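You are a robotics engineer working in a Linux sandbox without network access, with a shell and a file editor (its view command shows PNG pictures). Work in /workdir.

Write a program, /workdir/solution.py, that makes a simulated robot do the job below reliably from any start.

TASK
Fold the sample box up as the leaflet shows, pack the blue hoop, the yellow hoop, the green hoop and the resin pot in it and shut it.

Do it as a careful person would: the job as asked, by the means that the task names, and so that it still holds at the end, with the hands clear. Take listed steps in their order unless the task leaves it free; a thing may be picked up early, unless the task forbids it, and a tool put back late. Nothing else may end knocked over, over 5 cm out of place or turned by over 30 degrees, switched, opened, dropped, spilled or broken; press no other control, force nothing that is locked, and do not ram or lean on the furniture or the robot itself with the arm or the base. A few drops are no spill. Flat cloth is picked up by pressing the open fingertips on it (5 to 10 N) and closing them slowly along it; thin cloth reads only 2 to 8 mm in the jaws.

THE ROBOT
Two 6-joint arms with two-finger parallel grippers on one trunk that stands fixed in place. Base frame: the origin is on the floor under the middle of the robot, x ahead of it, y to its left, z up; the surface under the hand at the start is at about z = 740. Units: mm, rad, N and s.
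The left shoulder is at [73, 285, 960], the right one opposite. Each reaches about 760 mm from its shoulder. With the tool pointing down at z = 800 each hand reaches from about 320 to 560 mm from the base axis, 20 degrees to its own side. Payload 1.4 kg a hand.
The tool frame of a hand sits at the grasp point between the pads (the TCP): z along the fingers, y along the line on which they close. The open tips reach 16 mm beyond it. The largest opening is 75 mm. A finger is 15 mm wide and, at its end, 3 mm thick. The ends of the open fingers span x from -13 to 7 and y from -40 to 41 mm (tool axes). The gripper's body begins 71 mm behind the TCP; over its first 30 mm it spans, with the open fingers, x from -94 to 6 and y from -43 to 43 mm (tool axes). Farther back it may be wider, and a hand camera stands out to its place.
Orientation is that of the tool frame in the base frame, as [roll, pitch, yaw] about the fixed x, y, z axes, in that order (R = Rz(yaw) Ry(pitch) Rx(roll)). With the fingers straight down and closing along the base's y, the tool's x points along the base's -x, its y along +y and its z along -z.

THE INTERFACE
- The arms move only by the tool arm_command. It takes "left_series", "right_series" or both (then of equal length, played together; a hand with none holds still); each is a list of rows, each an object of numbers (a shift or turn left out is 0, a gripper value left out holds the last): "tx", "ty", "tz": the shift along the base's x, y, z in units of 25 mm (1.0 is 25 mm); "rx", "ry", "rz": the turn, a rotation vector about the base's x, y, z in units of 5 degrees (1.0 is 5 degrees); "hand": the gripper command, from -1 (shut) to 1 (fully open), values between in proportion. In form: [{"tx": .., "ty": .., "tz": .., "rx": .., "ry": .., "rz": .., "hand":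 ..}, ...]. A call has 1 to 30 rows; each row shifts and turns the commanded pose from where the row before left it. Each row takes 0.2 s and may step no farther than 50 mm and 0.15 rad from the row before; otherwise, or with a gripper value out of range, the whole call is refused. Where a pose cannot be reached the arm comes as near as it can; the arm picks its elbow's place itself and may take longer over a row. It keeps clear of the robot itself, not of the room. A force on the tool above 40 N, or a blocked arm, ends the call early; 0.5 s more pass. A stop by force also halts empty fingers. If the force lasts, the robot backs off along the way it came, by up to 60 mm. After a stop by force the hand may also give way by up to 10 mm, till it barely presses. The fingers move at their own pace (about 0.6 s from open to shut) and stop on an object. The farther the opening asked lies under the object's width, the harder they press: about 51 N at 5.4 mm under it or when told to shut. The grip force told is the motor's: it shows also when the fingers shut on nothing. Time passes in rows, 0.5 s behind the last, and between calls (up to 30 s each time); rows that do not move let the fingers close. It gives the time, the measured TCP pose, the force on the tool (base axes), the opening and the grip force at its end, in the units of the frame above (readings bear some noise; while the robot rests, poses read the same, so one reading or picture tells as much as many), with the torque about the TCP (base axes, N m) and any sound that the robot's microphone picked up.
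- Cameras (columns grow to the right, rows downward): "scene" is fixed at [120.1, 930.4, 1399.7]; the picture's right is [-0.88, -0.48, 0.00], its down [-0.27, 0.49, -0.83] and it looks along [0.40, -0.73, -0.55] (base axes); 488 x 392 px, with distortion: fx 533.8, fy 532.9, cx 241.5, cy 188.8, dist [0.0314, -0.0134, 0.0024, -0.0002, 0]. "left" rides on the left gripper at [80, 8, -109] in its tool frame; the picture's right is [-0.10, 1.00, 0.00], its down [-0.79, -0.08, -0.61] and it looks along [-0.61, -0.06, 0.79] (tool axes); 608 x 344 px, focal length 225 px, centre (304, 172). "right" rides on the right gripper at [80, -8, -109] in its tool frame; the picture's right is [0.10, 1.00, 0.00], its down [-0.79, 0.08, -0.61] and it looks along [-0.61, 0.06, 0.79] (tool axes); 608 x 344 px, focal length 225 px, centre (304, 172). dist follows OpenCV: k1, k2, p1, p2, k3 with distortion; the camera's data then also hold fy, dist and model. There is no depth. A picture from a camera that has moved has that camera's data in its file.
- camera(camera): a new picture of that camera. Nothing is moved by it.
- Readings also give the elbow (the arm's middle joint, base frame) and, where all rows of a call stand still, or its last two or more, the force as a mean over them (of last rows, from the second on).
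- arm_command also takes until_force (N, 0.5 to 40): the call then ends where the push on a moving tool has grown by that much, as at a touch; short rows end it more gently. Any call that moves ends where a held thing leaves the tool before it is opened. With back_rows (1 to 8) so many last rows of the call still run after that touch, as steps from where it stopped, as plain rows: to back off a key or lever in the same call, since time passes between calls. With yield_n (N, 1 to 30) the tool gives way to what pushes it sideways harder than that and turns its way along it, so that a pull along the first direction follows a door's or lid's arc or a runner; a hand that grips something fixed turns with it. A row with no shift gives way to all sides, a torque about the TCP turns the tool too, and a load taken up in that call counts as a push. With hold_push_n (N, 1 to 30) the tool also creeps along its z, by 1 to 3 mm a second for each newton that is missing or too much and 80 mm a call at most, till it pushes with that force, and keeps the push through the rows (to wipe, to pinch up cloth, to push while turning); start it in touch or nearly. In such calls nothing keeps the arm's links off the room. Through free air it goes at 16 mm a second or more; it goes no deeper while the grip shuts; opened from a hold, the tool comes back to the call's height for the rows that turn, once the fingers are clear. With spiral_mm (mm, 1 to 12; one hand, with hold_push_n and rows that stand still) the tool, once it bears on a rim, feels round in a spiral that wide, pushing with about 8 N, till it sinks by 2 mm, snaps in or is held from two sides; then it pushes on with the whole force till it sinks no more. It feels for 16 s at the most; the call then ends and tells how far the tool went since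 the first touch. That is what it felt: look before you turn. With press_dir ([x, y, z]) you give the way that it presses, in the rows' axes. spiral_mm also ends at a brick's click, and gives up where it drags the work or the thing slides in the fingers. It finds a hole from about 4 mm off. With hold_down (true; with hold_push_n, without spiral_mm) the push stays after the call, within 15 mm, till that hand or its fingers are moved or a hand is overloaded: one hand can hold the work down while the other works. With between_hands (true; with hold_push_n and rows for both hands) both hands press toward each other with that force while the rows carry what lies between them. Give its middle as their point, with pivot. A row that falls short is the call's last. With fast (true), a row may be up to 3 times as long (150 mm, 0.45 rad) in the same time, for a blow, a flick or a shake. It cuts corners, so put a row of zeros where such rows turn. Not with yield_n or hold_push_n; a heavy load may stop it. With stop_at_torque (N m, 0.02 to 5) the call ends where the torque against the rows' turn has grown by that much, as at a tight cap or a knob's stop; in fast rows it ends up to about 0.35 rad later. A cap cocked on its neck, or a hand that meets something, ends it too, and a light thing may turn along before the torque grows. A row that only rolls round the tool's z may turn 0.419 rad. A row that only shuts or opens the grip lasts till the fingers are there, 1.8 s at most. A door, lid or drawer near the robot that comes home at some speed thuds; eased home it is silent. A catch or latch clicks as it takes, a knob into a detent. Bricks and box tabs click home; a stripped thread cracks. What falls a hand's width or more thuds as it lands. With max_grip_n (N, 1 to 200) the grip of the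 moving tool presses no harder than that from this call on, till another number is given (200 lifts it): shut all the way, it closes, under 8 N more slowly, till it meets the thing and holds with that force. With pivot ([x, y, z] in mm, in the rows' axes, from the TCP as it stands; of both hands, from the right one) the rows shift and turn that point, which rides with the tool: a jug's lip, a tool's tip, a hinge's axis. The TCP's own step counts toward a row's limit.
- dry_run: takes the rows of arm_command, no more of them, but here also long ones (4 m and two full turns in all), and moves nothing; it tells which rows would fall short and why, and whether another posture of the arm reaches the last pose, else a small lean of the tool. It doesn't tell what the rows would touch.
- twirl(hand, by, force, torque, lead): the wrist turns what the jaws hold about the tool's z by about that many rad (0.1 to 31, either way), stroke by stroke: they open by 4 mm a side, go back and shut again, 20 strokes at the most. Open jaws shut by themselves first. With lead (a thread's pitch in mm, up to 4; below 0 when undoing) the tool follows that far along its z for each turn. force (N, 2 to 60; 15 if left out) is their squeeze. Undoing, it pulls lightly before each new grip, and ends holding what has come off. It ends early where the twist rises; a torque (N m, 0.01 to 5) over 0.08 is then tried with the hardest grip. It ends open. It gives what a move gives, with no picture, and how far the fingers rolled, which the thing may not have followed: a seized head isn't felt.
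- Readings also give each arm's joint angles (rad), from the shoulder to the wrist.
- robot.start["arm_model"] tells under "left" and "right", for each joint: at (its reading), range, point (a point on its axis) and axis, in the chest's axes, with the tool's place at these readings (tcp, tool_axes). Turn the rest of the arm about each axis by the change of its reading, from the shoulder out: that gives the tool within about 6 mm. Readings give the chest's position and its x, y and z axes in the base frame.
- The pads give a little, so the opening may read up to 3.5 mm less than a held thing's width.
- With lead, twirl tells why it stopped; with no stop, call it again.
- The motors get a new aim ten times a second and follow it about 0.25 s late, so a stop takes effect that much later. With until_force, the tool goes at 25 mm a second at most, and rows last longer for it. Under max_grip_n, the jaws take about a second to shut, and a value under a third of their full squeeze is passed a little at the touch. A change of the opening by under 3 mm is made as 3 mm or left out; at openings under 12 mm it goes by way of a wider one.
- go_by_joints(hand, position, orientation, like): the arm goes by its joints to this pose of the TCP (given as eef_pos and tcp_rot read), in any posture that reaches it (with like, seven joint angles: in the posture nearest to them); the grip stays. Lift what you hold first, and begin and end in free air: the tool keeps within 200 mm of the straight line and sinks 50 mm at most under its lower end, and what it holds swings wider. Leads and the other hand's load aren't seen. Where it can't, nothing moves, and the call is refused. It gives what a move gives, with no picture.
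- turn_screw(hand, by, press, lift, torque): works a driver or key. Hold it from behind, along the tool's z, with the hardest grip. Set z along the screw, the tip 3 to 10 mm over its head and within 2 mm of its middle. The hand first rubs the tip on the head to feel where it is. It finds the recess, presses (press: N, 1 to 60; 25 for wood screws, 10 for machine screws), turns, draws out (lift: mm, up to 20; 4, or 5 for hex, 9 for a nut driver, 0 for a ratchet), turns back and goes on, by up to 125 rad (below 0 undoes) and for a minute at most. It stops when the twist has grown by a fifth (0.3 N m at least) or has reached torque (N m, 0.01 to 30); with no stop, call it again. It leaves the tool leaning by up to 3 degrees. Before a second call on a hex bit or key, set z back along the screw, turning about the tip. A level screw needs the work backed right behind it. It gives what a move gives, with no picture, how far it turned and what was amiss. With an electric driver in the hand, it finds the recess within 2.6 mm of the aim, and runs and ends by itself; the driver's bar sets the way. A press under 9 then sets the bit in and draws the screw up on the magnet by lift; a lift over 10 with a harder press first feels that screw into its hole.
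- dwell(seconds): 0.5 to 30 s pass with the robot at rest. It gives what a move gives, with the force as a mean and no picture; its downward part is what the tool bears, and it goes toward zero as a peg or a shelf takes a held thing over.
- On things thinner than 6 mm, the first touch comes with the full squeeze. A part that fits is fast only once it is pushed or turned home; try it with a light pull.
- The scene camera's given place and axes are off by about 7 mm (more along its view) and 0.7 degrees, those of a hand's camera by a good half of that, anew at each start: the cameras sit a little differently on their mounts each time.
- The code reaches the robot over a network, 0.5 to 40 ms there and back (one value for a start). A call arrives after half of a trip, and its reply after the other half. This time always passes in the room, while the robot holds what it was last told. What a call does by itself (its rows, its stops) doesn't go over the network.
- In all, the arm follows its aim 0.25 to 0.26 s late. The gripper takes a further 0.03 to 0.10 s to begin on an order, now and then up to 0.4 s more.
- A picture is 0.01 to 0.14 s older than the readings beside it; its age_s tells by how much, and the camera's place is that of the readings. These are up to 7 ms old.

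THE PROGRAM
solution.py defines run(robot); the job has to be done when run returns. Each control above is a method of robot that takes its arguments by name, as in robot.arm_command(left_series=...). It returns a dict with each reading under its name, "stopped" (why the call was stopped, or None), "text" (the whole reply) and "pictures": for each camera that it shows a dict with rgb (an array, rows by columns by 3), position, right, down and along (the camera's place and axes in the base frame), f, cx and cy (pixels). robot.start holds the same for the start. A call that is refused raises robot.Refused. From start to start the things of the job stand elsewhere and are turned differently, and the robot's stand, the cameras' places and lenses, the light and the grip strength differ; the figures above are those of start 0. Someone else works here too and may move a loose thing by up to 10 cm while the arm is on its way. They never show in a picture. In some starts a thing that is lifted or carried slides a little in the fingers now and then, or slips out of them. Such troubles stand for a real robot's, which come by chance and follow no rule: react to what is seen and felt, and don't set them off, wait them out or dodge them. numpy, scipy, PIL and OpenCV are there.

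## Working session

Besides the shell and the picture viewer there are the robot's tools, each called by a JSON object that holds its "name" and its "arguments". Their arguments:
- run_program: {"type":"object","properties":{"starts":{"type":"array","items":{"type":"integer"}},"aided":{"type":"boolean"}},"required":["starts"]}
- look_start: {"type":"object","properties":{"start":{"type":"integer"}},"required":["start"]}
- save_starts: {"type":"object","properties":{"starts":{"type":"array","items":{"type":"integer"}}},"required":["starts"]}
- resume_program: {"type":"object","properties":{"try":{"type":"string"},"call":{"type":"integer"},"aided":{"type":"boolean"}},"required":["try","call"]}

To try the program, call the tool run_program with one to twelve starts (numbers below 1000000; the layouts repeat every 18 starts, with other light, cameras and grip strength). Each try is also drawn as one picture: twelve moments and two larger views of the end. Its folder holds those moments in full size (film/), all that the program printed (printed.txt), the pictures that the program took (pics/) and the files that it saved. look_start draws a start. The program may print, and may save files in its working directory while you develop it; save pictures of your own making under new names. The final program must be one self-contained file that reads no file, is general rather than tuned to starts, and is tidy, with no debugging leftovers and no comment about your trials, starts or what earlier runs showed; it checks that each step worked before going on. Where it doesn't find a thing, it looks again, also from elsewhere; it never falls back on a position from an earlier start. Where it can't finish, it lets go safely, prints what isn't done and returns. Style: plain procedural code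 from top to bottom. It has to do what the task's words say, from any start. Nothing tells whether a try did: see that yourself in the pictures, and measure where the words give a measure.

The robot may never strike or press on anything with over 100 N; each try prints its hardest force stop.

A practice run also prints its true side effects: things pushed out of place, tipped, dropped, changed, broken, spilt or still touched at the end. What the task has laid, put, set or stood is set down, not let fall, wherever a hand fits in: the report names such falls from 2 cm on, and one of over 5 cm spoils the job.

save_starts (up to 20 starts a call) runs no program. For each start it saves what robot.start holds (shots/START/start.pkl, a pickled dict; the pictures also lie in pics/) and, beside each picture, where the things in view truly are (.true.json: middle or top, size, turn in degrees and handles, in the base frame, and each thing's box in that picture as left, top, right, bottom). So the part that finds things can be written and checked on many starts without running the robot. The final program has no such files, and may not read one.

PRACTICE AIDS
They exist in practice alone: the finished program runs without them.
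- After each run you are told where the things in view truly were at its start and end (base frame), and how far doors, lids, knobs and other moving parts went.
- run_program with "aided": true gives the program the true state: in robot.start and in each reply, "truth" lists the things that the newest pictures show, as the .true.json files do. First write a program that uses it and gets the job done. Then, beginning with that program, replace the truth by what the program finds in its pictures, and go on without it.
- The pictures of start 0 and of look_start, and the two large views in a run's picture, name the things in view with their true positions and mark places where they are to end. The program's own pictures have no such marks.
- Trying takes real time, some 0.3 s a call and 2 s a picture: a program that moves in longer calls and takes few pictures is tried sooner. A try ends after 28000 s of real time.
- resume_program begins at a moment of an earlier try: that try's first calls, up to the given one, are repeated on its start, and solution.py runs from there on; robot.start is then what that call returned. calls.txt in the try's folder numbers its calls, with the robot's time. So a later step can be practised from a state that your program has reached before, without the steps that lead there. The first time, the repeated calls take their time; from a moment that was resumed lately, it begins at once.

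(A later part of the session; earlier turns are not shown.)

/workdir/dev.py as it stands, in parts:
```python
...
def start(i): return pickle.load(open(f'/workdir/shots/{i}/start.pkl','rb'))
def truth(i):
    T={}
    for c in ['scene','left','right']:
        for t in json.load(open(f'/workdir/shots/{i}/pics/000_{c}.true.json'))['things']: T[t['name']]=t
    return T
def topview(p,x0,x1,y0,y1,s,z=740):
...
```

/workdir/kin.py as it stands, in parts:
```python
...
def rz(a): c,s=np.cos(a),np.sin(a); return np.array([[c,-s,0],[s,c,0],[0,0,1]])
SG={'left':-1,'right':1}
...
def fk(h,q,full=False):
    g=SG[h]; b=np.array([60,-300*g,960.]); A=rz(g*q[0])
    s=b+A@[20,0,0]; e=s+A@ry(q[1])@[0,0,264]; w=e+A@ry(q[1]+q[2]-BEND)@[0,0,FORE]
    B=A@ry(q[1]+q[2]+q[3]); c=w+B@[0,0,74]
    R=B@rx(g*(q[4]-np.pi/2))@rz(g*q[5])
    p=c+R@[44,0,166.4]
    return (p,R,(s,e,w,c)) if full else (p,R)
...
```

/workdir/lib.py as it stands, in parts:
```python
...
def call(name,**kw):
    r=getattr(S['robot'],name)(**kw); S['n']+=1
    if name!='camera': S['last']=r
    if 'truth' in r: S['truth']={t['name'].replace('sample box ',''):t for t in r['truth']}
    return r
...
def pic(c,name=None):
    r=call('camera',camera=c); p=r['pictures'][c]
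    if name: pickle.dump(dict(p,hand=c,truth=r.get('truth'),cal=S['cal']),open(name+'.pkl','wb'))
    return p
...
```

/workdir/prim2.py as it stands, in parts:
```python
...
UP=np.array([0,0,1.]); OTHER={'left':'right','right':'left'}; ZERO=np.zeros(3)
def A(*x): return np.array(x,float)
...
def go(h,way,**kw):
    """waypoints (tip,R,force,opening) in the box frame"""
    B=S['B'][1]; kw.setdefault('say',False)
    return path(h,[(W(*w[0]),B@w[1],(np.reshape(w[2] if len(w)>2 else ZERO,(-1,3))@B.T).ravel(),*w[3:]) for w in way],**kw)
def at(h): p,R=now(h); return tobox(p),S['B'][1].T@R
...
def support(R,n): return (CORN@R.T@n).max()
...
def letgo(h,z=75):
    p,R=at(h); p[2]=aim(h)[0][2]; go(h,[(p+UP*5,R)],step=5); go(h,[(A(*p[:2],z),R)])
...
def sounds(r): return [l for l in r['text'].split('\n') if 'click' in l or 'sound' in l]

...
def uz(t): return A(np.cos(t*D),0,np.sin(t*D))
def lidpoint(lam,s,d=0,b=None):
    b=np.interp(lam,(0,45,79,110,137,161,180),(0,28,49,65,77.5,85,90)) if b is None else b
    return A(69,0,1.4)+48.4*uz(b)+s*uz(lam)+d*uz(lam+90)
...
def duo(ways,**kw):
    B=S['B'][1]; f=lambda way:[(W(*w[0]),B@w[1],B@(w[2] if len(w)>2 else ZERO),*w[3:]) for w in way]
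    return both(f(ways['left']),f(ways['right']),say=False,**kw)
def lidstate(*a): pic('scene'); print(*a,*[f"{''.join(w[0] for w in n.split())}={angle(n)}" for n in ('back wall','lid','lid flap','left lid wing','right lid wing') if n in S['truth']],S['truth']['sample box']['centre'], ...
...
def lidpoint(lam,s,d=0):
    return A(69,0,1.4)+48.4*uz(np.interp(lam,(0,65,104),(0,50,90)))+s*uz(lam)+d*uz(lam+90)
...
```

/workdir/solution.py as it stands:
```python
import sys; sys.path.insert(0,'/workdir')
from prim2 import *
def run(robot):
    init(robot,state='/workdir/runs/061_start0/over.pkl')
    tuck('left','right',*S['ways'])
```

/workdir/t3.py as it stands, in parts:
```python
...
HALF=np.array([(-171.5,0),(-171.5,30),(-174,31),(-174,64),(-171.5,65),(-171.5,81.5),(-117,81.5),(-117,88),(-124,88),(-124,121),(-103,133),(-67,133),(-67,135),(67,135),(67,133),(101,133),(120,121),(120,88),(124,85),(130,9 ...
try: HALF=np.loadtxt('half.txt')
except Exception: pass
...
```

View /workdir/v/a.png

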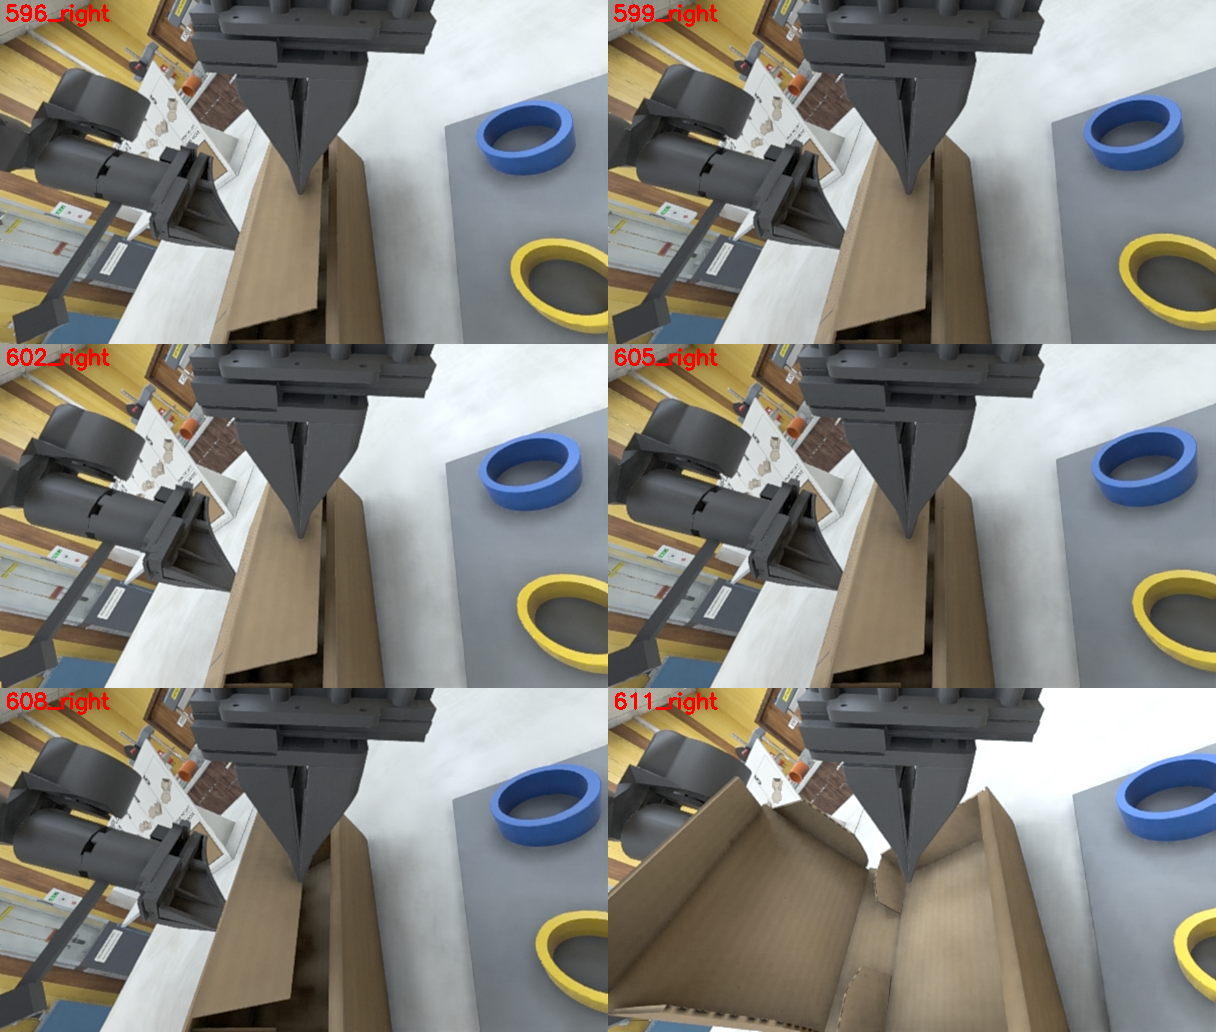

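```bash
cd /workdir && cat >> prim2.py <<'EOF'
def tuck(h,g,hw,sw,phi=54):
    R=hw[0][1]; v=hw[0][0][1]; Q=sw[9][1]; o=32; y=R[:,1]*np.sign(R[2,1])
    def flap(a,f,back=0):
        m=uz(a+f+90); return lidpoint(a,128)+26*uz(a+f)-m*(1.4+back)+y*(o/2+.5)+A(0,v,0),R,uz(a-180)*(f-phi)*.04
    go(g,[(at(g)[0]+UP*5,R),(hw[0][0]+A(-40,0,25),R),(flap(150,phi,10)[0]+A(-25,0,0),R,ZERO,o)],step=10,max_grip_n=200); lidstate('free')
    go(h,sw[9:10],step=8); go(g,[flap(150,phi,10),flap(152,phi+5),flap(156,phi+8)],step=6); lidstate(156)
    stop=A(70.4+support(Q,A(-1,0,0)),sw[9][0][1],42)
    go(h,[(sw[9][0]+UP*8,Q),(A(92,stop[1],75),Q),(stop+A(12,0,0),Q)]); go(h,[(stop-A(2,0,0),Q)],step=4); lidstate('stop'); pic(g)
    push=[flap(156,f) for f in (70,80,90,100,112)]; down=[flap(160,110),flap(163,108),flap(166,106)]
    duo({h:[(stop-A(2,0,0),Q,-w[2]) for w in push],g:push},step=12); lidstate('pushed'); pic(g)
    duo({h:[(stop-A(2,0,0),Q,-w[2]) for w in down],g:down},step=12); lidstate(166); pic(g)
    P=down[-1][0]; duo({h:[(stop-A(2,0,0),Q)]*3,g:[(P+A(-9,0,2),R),(P+A(-18,0,6),R),(P+A(-45,0,35),R)]},step=12); lidstate('out')
    go(h,[(stop+A(12,0,0),Q),(A(92,stop[1],85),Q),(sw[9][0]+UP*8,Q)]); lidstate('alone')
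    go(h,sw[11:],step=5); lidstate(180)
    for f in (10,): r=go(h,[(*sw[-1],-UP*f)]); lidstate(f,sounds(r))
    letgo(h,120); lidstate('off'); call('dwell',seconds=10); pic(g); lidstate('end')
EOF
```

```text
(no output)
```

{"name": "resume_program", "arguments": {"try": "061_start0", "call": 515, "aided": true}}

```text
start 0: the program crashed; ended at 906 s after 29 calls; force stops 0; side effects: none; picture: runs/065_start0/film.png
truly, at the start (base frame, mm): sample box middle [375.0, 17.0, 741.0], turned -80.0 degrees; blue hoop middle [428.0, -212.0, 758.0], turned 169.0 degrees; sample box inside top [377.0, 17.0, 743.0], turned -80.0 degrees; yellow hoop middle [350.0, -197.0, 758.0], turned 169.0 degrees; green hoop middle [413.0, -295.0, 758.0], turned 169.0 degrees; resin pot middle [334.0, -280.0, 759.0], turned 169.0 degrees; sample box front wall middle [283.0, 1.0, 741.0], turned to -0.0 degrees (shut 90.0, open 0.0); sample box wall top middle [256.0, -3.0, 741.0], turned to -0.0 degrees (shut 90.0, open 0.0); sample box inner wall middle [230.0, -8.0, 741.0], turned to -0.0 degrees (shut 90.0, open 0.0); sample box left front ear middle [263.0, 110.0, 741.0], turned to -0.0 degrees (shut 90.0, open 0.0); sample box right front ear middle [300.0, -108.0, 741.0], turned to -0.0 degrees (shut 90.0, open 0.0); sample board middle [381.0, -246.0, 744.0], turned 169.0 degrees; sample box left side middle [357.0, 126.0, 741.0], turned to 0.0 degrees (shut 90.0, open 0.0); sample box right side middle [394.0, -92.0, 741.0], turned to 0.0 degrees (shut 90.0, open 0.0); sample box back wall middle [467.0, 33.0, 741.0], turned to -0.0 degrees (shut 90.0, open 0.0); sample box left back ear middle [448.0, 141.0, 741.0], turned to 0.0 degrees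 (shut 90.0, open 0.0)
truly, at the end (base frame, mm): blue hoop middle [428.0, -212.0, 758.0], turned 169.0 degrees; yellow hoop middle [350.0, -197.0, 758.0], turned 169.0 degrees; green hoop middle [413.0, -295.0, 758.0], turned 169.0 degrees; resin pot middle [334.0, -280.0, 759.0], turned 169.0 degrees; sample box wall top middle [396.0, -99.0, 790.0], turned to 89.2 degrees (shut 90.0, open 0.0); sample box lid middle [394.0, -26.0, 786.0], turned to 95.4 degrees (shut 90.0, open 0.0); sample box front wall middle [397.0, -102.0, 766.0], turned to 89.4 degrees (shut 90.0, open 0.0); sample box inner wall middle [396.0, -95.0, 766.0], turned to 90.0 degrees (shut 90.0, open 0.0); sample box lid flap middle [396.0, -90.0, 763.0], turned to 84.2 degrees (shut 90.0, open 0.0); sample box back wall middle [391.0, 38.0, 766.0], turned to 87.6 degrees (shut 90.0, open 0.0); sample box right side middle [481.0, -29.0, 766.0], turned to 89.7 degrees (shut 90.0, open 0.0); sample box left lid wing middle [313.0, -30.0, 768.0], turned to 95.2 degrees (shut 90.0, open 0.0); sample box left side middle [307.0, -36.0, 766.0], turned to 89.7 degrees (shut 90.0, open 0.0); sample board middle [381.0, -246.0, 744.0], turned 169.0 degrees
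truly, parts that move: sample box front wall turns from 90 (shut) to 0 (open) degrees: -0 at the start, -0 to 89.6 on the way, 89.4 at the end; sample box wall top turns from 90 (shut) to 0 (open) degrees: -0 at the start, -0 to 89.2 on the way, 89.2 at the end; sample box inner wall turns from 90 (shut) to 0 (open) degrees: -0 at the start, -0 to 90 on the way, 90 at the end; sample box left front ear turns from 90 (shut) to 0 (open) degrees: -0 at the start, -0 to -0 on the way, -0 at the end; sample box right front ear turns from 90 (shut) to 0 (open) degrees: -0 at the start, -0 to -0 on the way, -0 at the end; sample box left side turns from 90 (shut) to 0 (open) degrees: 0 at the start, 0 to 89.7 on the way, 89.7 at the end; sample box right side turns from 90 (shut) to 0 (open) degrees: 0 at the start, 0 to 89.7 on the way, 89.7 at the end; sample box back wall turns from 90 (shut) to 0 (open) degrees: -0 at the start, -0 to 90.5 on the way, 87.6 at the end
free bw=90.5 l=48.7 lf=54.1 llw=95.9 rlw=93.8 [393.0, -31.0, 741.0] 2.0 0
156 bw=90.5 l=64.7 lf=63.1 llw=95.8 rlw=93.8 [394.0, -30.0, 741.0] 2.0 0
stop bw=90.5 l=64.8 lf=63.4 rlw=93.8 [394.0, -30.0, 741.0] 2.0 0
pushed bw=89.5 l=65.5 lf=103.1 llw=95.8 [394.0, -30.0, 741.0] 2.0 0
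166 bw=89.3 l=76.8 lf=96.6 llw=95.8 [394.0, -30.0, 741.0] 2.0 0
out bw=86.3 l=81.6 lf=92.6 llw=95.8 [394.0, -34.0, 741.0] 2.0 0
alone bw=86.3 l=81.6 lf=92.6 llw=95.8 [394.0, -34.0, 741.0] 2.0 0
180 bw=87.3 l=91.2 lf=88.1 llw=95.3 [394.0, -34.0, 741.0] 2.0 0
10 [] bw=87.6 l=95.4 lf=84.2 llw=95.2 [394.0, -34.0, 741.0] 2.0 0
off bw=87.6 l=95.4 lf=84.2 llw=95.2 [394.0, -33.0, 742.0] 2.0 0
Traceback (most recent call last):
  File "solution.py", line 5, in run
    tuck('left','right',*S['ways'])
    ~~~~^^^^^^^^^^^^^^^^^^^^^^^^^^^
  File "/workdir/prim2.py", line 578, in tuck
    letgo(h,120); lidstate('off'); call('dwell',seconds=10); pic(g); lidstate('end')
                                                                     ~~~~~~~~^^^^^^^
  File "/workdir/prim2.py", line 386, in lidstate
    def lidstate(*a): pic('scene'); print(*a,*[f"{''.join(w[0] for w in n.split())}={angle(n)}" for n in ('back wall','lid','lid flap','left lid wing','right lid wing') if n in S['truth']],S['truth']['sample box']['centre'],S['truth']['sample box']['yaw'],S['truth']['sample box'].get('tilt'))
                                                                                                                                                                                             ~~~~~~~~~~^^^^^^^^^^^^^^
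KeyError: 'sample box'
```

```bash
cd /workdir && cat > t10.py <<'EOF'
from dev import *
from kin import *
D=np.pi/180
H=np.loadtxt('half.txt'); OUT=np.vstack([H,(H*[1,-1])[::-1]])
ims=[]; s=3.0
for i in range(18):
    p=start(i)['pictures']['scene']; im=topview(p,100,900,-420,620,s)[:,:,::-1].copy()
    px=lambda P:np.c_[(620-P[:,1])/s,(900-P[:,0])/s].round().astype('i4')
    t=truth(i); b=t['sample box']; B=rz((b['yaw']+90)*D)[:2,:2]
    cv2.polylines(im,[px(OUT@B.T+b['centre'][:2])],True,(0,0,255))
    b=t['sample board']; B=rz(b['yaw']*D)[:2,:2]; w,h=b['size'][:2]
    cv2.polylines(im,[px(np.array([[w,h],[w,-h],[-w,-h],[-w,h]])/2@B.T+b['centre'][:2])],True,(255,0,0))
    for x in range(200,900,100):
        for y in range(-400,601,100): cv2.circle(im,px(np.array([[x,y]]))[0].tolist(),1,(0,255,0) if y else (0,255,255),-1)
    cv2.putText(im,str(i),(4,18),0,.6,(0,0,255),2); ims.append(im)
ims+= [ims[0]*0]*2
cv2.imwrite('v/a.png',np.vstack([np.hstack(ims[r:r+4]) for r in range(0,20,4)]))
print(truth(0).keys(), truth(0)['sample board'], truth(0)['blue hoop'], truth(0)['resin pot'])
EOF
python t10.py
```

```text
Traceback (most recent call last):
  File "/workdir/t10.py", line 11, in <module>
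    b=t['sample board']; B=rz(b['yaw']*D)[:2,:2]; w,h=b['size'][:2]
      ~^^^^^^^^^^^^^^^^
KeyError: 'sample board'
```

View /workdir/v/a.png

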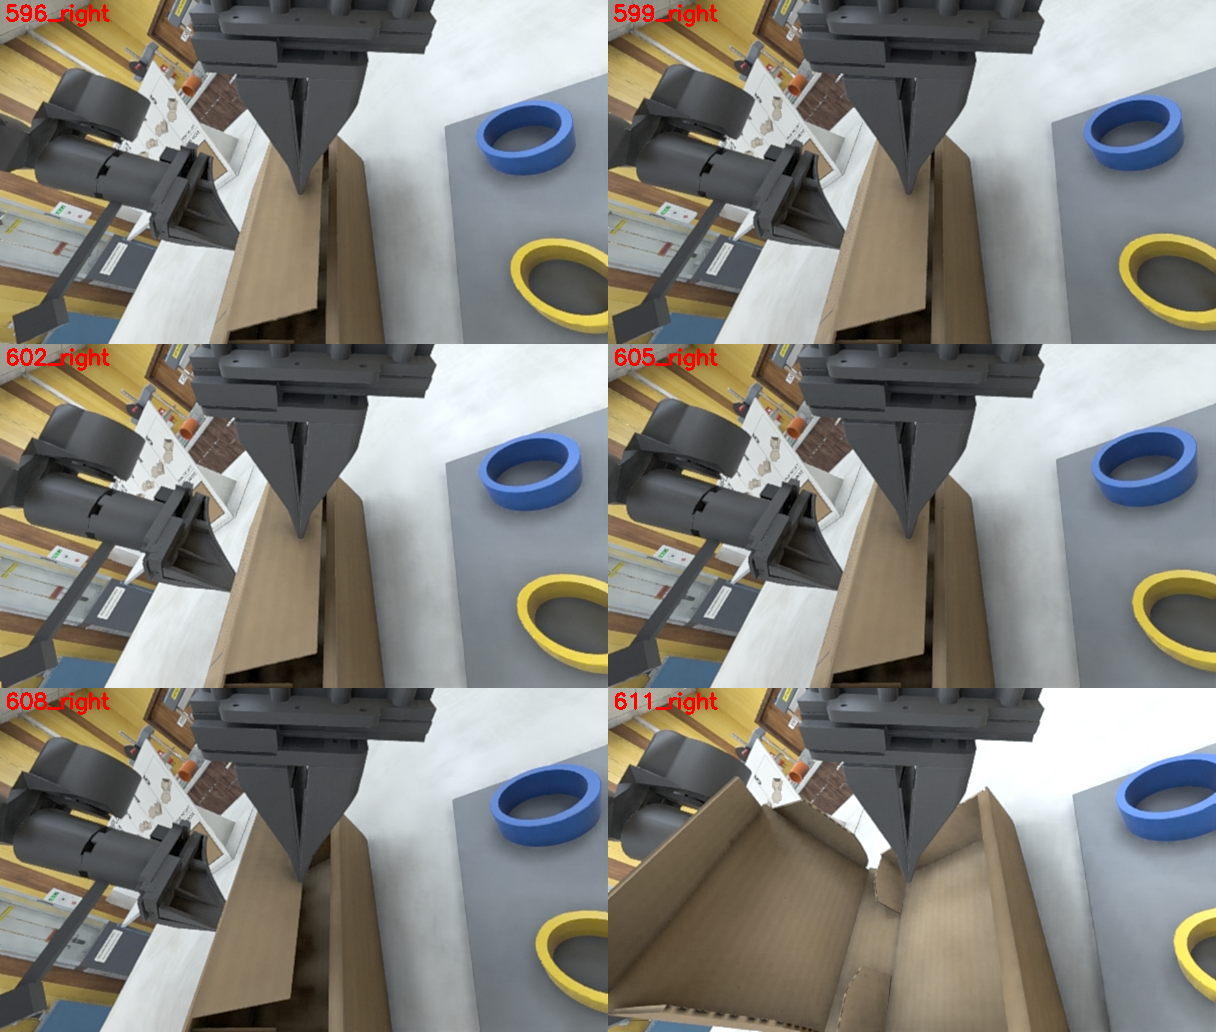

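```bash
cd /workdir && python - <<'EOF'
s=open('t10.py').read()
s=s.replace("b=t['sample board']; B=rz(b['yaw']*D)[:2,:2]; w,h=b['size'][:2]","b=t.get('sample board',dict(yaw=0,size=[1,1],centre=[0,0])); B=rz(b['yaw']*D)[:2,:2]; w,h=b['size'][:2]; print(i,t['sample box']['centre'],t['sample box']['yaw']+90,b['centre'],b['yaw'],[n for n in t if 'sample' not in n])")
open('t10.py','w').write(s)
EOF
python t10.py
```

```text
0 [375.0, 17.0, 741.0] 10.0 [381.0, -246.0, 744.0] 169.0 ['blue hoop', 'yellow hoop', 'green hoop', 'resin pot']
1 [420.0, 187.0, 741.0] -6.0 [0, 0] 0 ['blue hoop', 'yellow hoop', 'green hoop', 'resin pot']
2 [311.0, 146.0, 741.0] -2.0 [272.0, -108.0, 744.0] -1.0 ['blue hoop', 'yellow hoop', 'green hoop', 'resin pot']
3 [456.0, 174.0, 741.0] 13.0 [477.0, -133.0, 744.0] -64.0 ['blue hoop', 'yellow hoop', 'green hoop', 'resin pot']
4 [332.0, 39.0, 741.0] -5.0 [398.0, -266.0, 744.0] 150.0 ['blue hoop', 'yellow hoop', 'green hoop', 'resin pot']
5 [360.0, 105.0, 741.0] -37.0 [393.0, -204.0, 744.0] -128.0 ['blue hoop', 'yellow hoop', 'green hoop', 'resin pot']
6 [258.0, 192.0, 741.0] 4.0 [0, 0] 0 ['blue hoop', 'yellow hoop', 'green hoop', 'resin pot']
7 [411.0, 194.0, 741.0] 15.0 [423.0, -158.0, 744.0] -172.0 ['blue hoop', 'yellow hoop', 'green hoop', 'resin pot']
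8 [473.0, 239.0, 741.0] 0.0 [0, 0] 0 ['blue hoop', 'yellow hoop', 'green hoop', 'resin pot']
9 [417.0, 118.0, 741.0] -6.0 [0, 0] 0 ['blue hoop', 'yellow hoop', 'green hoop', 'resin pot']
10 [343.0, 108.0, 741.0] -3.0 [340.0, -183.0, 744.0] 99.0 ['blue hoop', 'yellow hoop', 'green hoop', 'resin pot']
11 [323.0, 63.0, 741.0] 14.0 [292.0, -243.0, 744.0] -160.0 ['blue hoop', 'yellow hoop', 'green hoop', 'resin pot']
12 [316.0, 181.0, 741.0] 13.0 [327.0, -152.0, 744.0] 30.0 ['blue hoop', 'yellow hoop', 'green hoop', 'resin pot']
13 [451.0, 137.0, 741.0] 7.0 [397.0, -114.0, 744.0] -68.0 ['blue hoop', 'yellow hoop', 'green hoop', 'resin pot']
14 [459.0, 78.0, 741.0] -2.0 [393.0, -197.0, 744.0] -43.0 ['blue hoop', 'yellow hoop', 'green hoop', 'resin pot']
15 [352.0, 97.0, 741.0] 7.0 [337.0, -176.0, 744.0] -142.0 ['blue hoop', 'yellow hoop', 'green hoop', 'resin pot']
16 [495.0, 138.0, 741.0] 9.0 [0, 0] 0 ['blue hoop', 'yellow hoop', 'green hoop', 'resin pot']
17 [396.0, 63.0, 741.0] 12.0 [400.0, -258.0, 744.0] -38.0 ['blue hoop', 'yellow hoop', 'green hoop', 'resin pot']
dict_keys(['sample box', 'blue hoop', 'sample box inside', 'yellow hoop', 'green hoop', 'resin pot', 'sample box front wall', 'sample box wall top', 'sample box inner wall', 'sample box left front ear', 'sample box right front ear', 'sample board', 'sample box left side', 'sample box right side', 'sample box back wall', 'sample box left back ear']) {'name': 'sample board', 'centre': [381.0, -246.0, 744.0], 'size': [160.0, 170.0, 8.0], 'yaw': 169.0, 'tilt': 0, 'foot_top_z': [740.0, 748.0], 'box': [245, 46, 373, 162]} {'name': 'blue hoop', 'centre': [428.0, -212.0, 758.0], 'size': [40.0, 40.0, 20.0], 'yaw': 169.0, 'tilt': 0, 'foot_top_z': [748.0, 768.0], 'box': [308, 131, 332, 157]} {'name': 'resin pot', 'centre':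 [334.0, -280.0, 759.0], 'size': [40.0, 40.0, 22.0], 'yaw': 169.0, 'tilt': 0, 'foot_top_z': [748.0, 770.0], 'box': [268, 71, 297, 104]}
```

View /workdir/v/a.png

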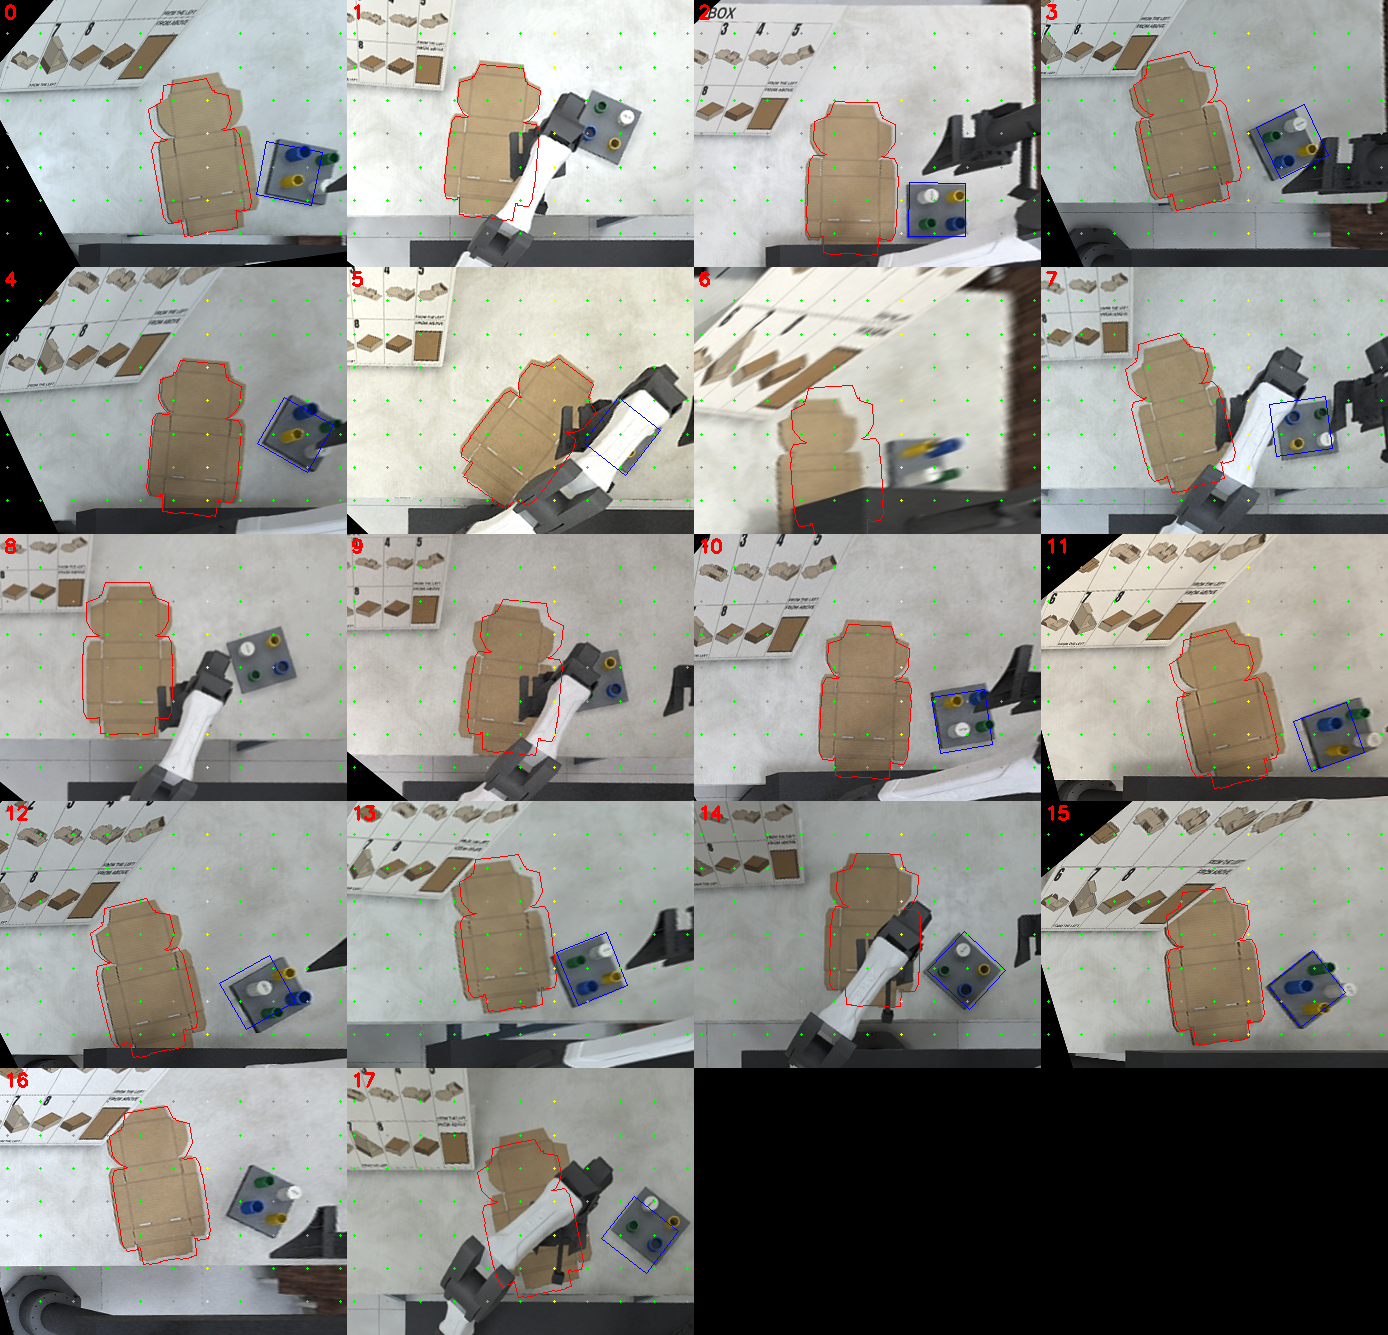

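```bash
cd /workdir
cat runs/004_start0/solution.py; cat runs/004_start0/calls.txt | head -5; grep -h "heard" runs/047_start0/printed.txt | head -3; grep -rh "left the tool" runs/05*/printed.txt | head -2
python - <<'EOF'
from dev import *
from kin import *
np.set_printoptions(precision=2,suppress=True)
for i in range(18):
    s=start(i); out=[]
    for h in SG:
        q=np.delete(s[h+'_joint angles'],2); p,R=fk(h,q); out.append(np.abs(p-s[h+'_eef_pos']).max().round(1))
    p=s['pictures']['left']; im=p['rgb'].astype(float); c=(im[...,0]-im[...,2])/(im.sum(2)+30); b=im.max(2)
    print(i,out,s['left_eef_pos'],s['right_eef_pos'],p['f'],p['cx'],p.get('dist'),np.percentile(b,(10,50,90)),np.histogram(c[b>90],np.arange(-.08,.25,.03))[0]//1000)
print(s.keys(), s['pictures']['left'].keys())
EOF
```

```text
import sys; sys.path.insert(0,'/workdir')
from lib import *
def run(robot):
    init(robot)
    T={t['name']:t for t in robot.start['truth']}
    c=np.array(T['sample box']['centre'])
    rng=np.random.default_rng(1)
    robot.arm_command(left_series=[{'hand':-1}],right_series=[{'hand':-1}])
    move('right',[330,-330,950],tool(0,0))
    for h in ('left','right'):
        k=0
        while k<16:
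            R=tool(rng.uniform(-90,30)*-SG[h],rng.uniform(-10,50),rng.uniform(-70,70))
            tgt=c+[rng.uniform(-40,100),rng.uniform(-40,40),0]
            p=tgt-R@np.array([-.4,0,.92])*rng.uniform(230,330)-R@[80,0,-109]
            if p[2]<790 or p[0]<260 or p[0]>540: continue
            p0,R0=S['cmd'][h]
            if min(ik(h,p0+(p-p0)*t,ex(rv(R@R0.T)*t)@R0)[1] for t in np.linspace(0,1,20))<.05: continue
            move(h,p,R,say=False,step=40,turn=.14); pic(h,f'{h}{k:02d}'); k+=1
        move(h,[330,-330*SG[h],950],tool(0,0))
    pic('scene','scene')
1 1.3 s arm_command
2 2.7 s arm_command
3 4.6 s arm_command
4 4.6 s camera
5 6.3 s arm_command
30.4 [-2.8, -2.4, 1.1] [-65.7  -4.7  25. ] ['heard: click, click'] front wall=89.5 wall top=87.2 inner wall=93.3 left side=89.0 right side=89.0
TEXT 357 stopped in row 5 (left hand): the held thing left the tool; the commanded pose is now the measured one
lid flap X 7 2.5 [8 o46/48 g12 F28 8] [28 o45/46 g12 F25 30] [47 o43/42 g0 F3 22] stopped in row 5 (left hand): the held thing left the tool; the commanded pose is now the measured one
0 [np.float64(0.2), np.float64(0.5)] [273.8, 13.9, 952.8] [298.1, -259.4, 982.4] 225.0 304.0 None [ 41. 145. 196.] [ 1 25 84  1  2 14 18  0  0  0  0]
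1 [np.float64(0.2), np.float64(0.4)] [297.9, 149.9, 1022.1] [257.4, -461.6, 1016.1] 225.0 304.0 None [ 47. 178. 215.] [  0   4 114   4   2   1  22   0   0   0   0]
2 [np.float64(0.2), np.float64(0.2)] [316.6, 105.8, 952.8] [356.1, -171.0, 952.9] 225.0 304.0 None [ 45. 166. 223.] [ 0 11 92  2  1 13 20  2  0  0  0]
3 [np.float64(0.1), np.float64(0.6)] [301.4, 144.4, 976.7] [362.3, -157.5, 953.1] 225.0 304.0 None [ 43. 153. 212.] [ 1 35 83  2  1  8 13  0  0  0  0]
4 [np.float64(0.3), np.float64(0.2)] [274.4, 14.1, 952.9] [334.5, -337.5, 952.5] 225.0 304.0 None [ 46. 134. 199.] [ 0  7 95  4  1  6 29  1  0  0  0]
5 [np.float64(0.4), np.float64(0.5)] [272.4, 36.8, 979.9] [314.5, -239.4, 976.6] 225.0 304.0 None [ 61. 196. 249.] [ 0  0 30 84  2  1 13 18  1  0  0]
6 [np.float64(0.3), np.float64(0.2)] [306.3, 134.4, 1018.1] [256.0, -463.4, 1007.4] 225.0 304.0 None [ 36. 122. 178.] [ 0  2 96  2  2  1 24  0  1  0  0]
7 [np.float64(0.5), np.float64(0.5)] [310.6, 122.8, 979.0] [362.6, -156.6, 952.9] 225.0 304.0 None [ 49. 172. 227.] [ 0 13 97  1  2 11 19  0  0  0  0]
8 [np.float64(0.3), np.float64(0.4)] [288.1, 168.3, 988.5] [334.1, -515.2, 952.3] 225.0 304.0 None [ 43. 153. 202.] [  2 104  22   2   1  16   0   0   0   0   0]
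9 [np.float64(0.5), np.float64(0.2)] [318.6, 107.8, 952.4] [319.9, -232.1, 1017.1] 225.0 304.0 None [ 37. 138. 184.] [ 0  0  0 97  9  2  1 30  2  0  0]
10 [np.float64(0.2), np.float64(0.1)] [270.9, 47.1, 985.7] [294.9, -157.9, 1007.2] 225.0 304.0 None [ 40. 134. 203.] [ 0  4 65 26  2  1 25  4  0  0  0]
11 [np.float64(0.4), np.float64(0.4)] [272.4, -14.5, 953.5] [329.9, -333.2, 993.7] 225.0 304.0 None [ 58. 181. 247.] [ 0  0 11 93  1  1  5 32  2  0  0]
12 [np.float64(0.3), np.float64(0.1)] [314.3, 114.3, 985.5] [362.7, -157.1, 953.1] 225.0 304.0 None [ 33. 144. 193.] [ 0  6 92  5  1  1 28  2  0  0  0]
13 [np.float64(0.4), np.float64(0.3)] [299.7, 151.8, 1020.7] [352.8, -177.8, 952.8] 225.0 304.0 None [ 44. 164. 216.] [ 2 38 79  1  1  9 10  0  0  0  0]
14 [np.float64(0.2), np.float64(0.6)] [326.4, 69.0, 953.3] [373.5, -298.6, 953.2] 225.0 304.0 None [ 33. 128. 170.] [ 1 89 26  1  2 25  0  0  0  0  0]
15 [np.float64(0.3), np.float64(0.2)] [273.5, 26.1, 984.3] [358.8, -230.9, 952.8] 225.0 304.0 None [ 20.  95. 134.] [ 0  0  9 84  1  1  4 15  0  0  0]
16 [np.float64(0.4), np.float64(0.2)] [325.2, 76.4, 953.5] [307.1, -549.3, 953.7] 225.0 304.0 None [ 40. 143. 184.] [  0  23 104   2   1   5  14   0   0   0   0]
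17 [np.float64(0.3), np.float64(0.2)] [269.4, 44.7, 953.3] [304.3, -307.1, 1030.6] 225.0 304.0 None [ 44. 145. 198.] [  0   0  14 104   1   2   5  21   0   0   0]
dict_keys(['stopped', 'text', 'clock', 'left_eef_pos', 'left_tcp_rot', 'left_wrist_force', 'left_torque', 'left_opening', 'left_grip_force', 'left_joint angles', 'left_elbow', 'right_eef_pos', 'right_tcp_rot', 'right_wrist_force', 'right_torque', 'right_opening', 'right_grip_force', 'right_joint angles', 'right_elbow', 'chest position', 'chest axes', 'pictures', 'arm_model']) dict_keys(['position', 'right', 'down', 'along', 'f', 'cx', 'cy', 'age_s', 'rgb'])
```

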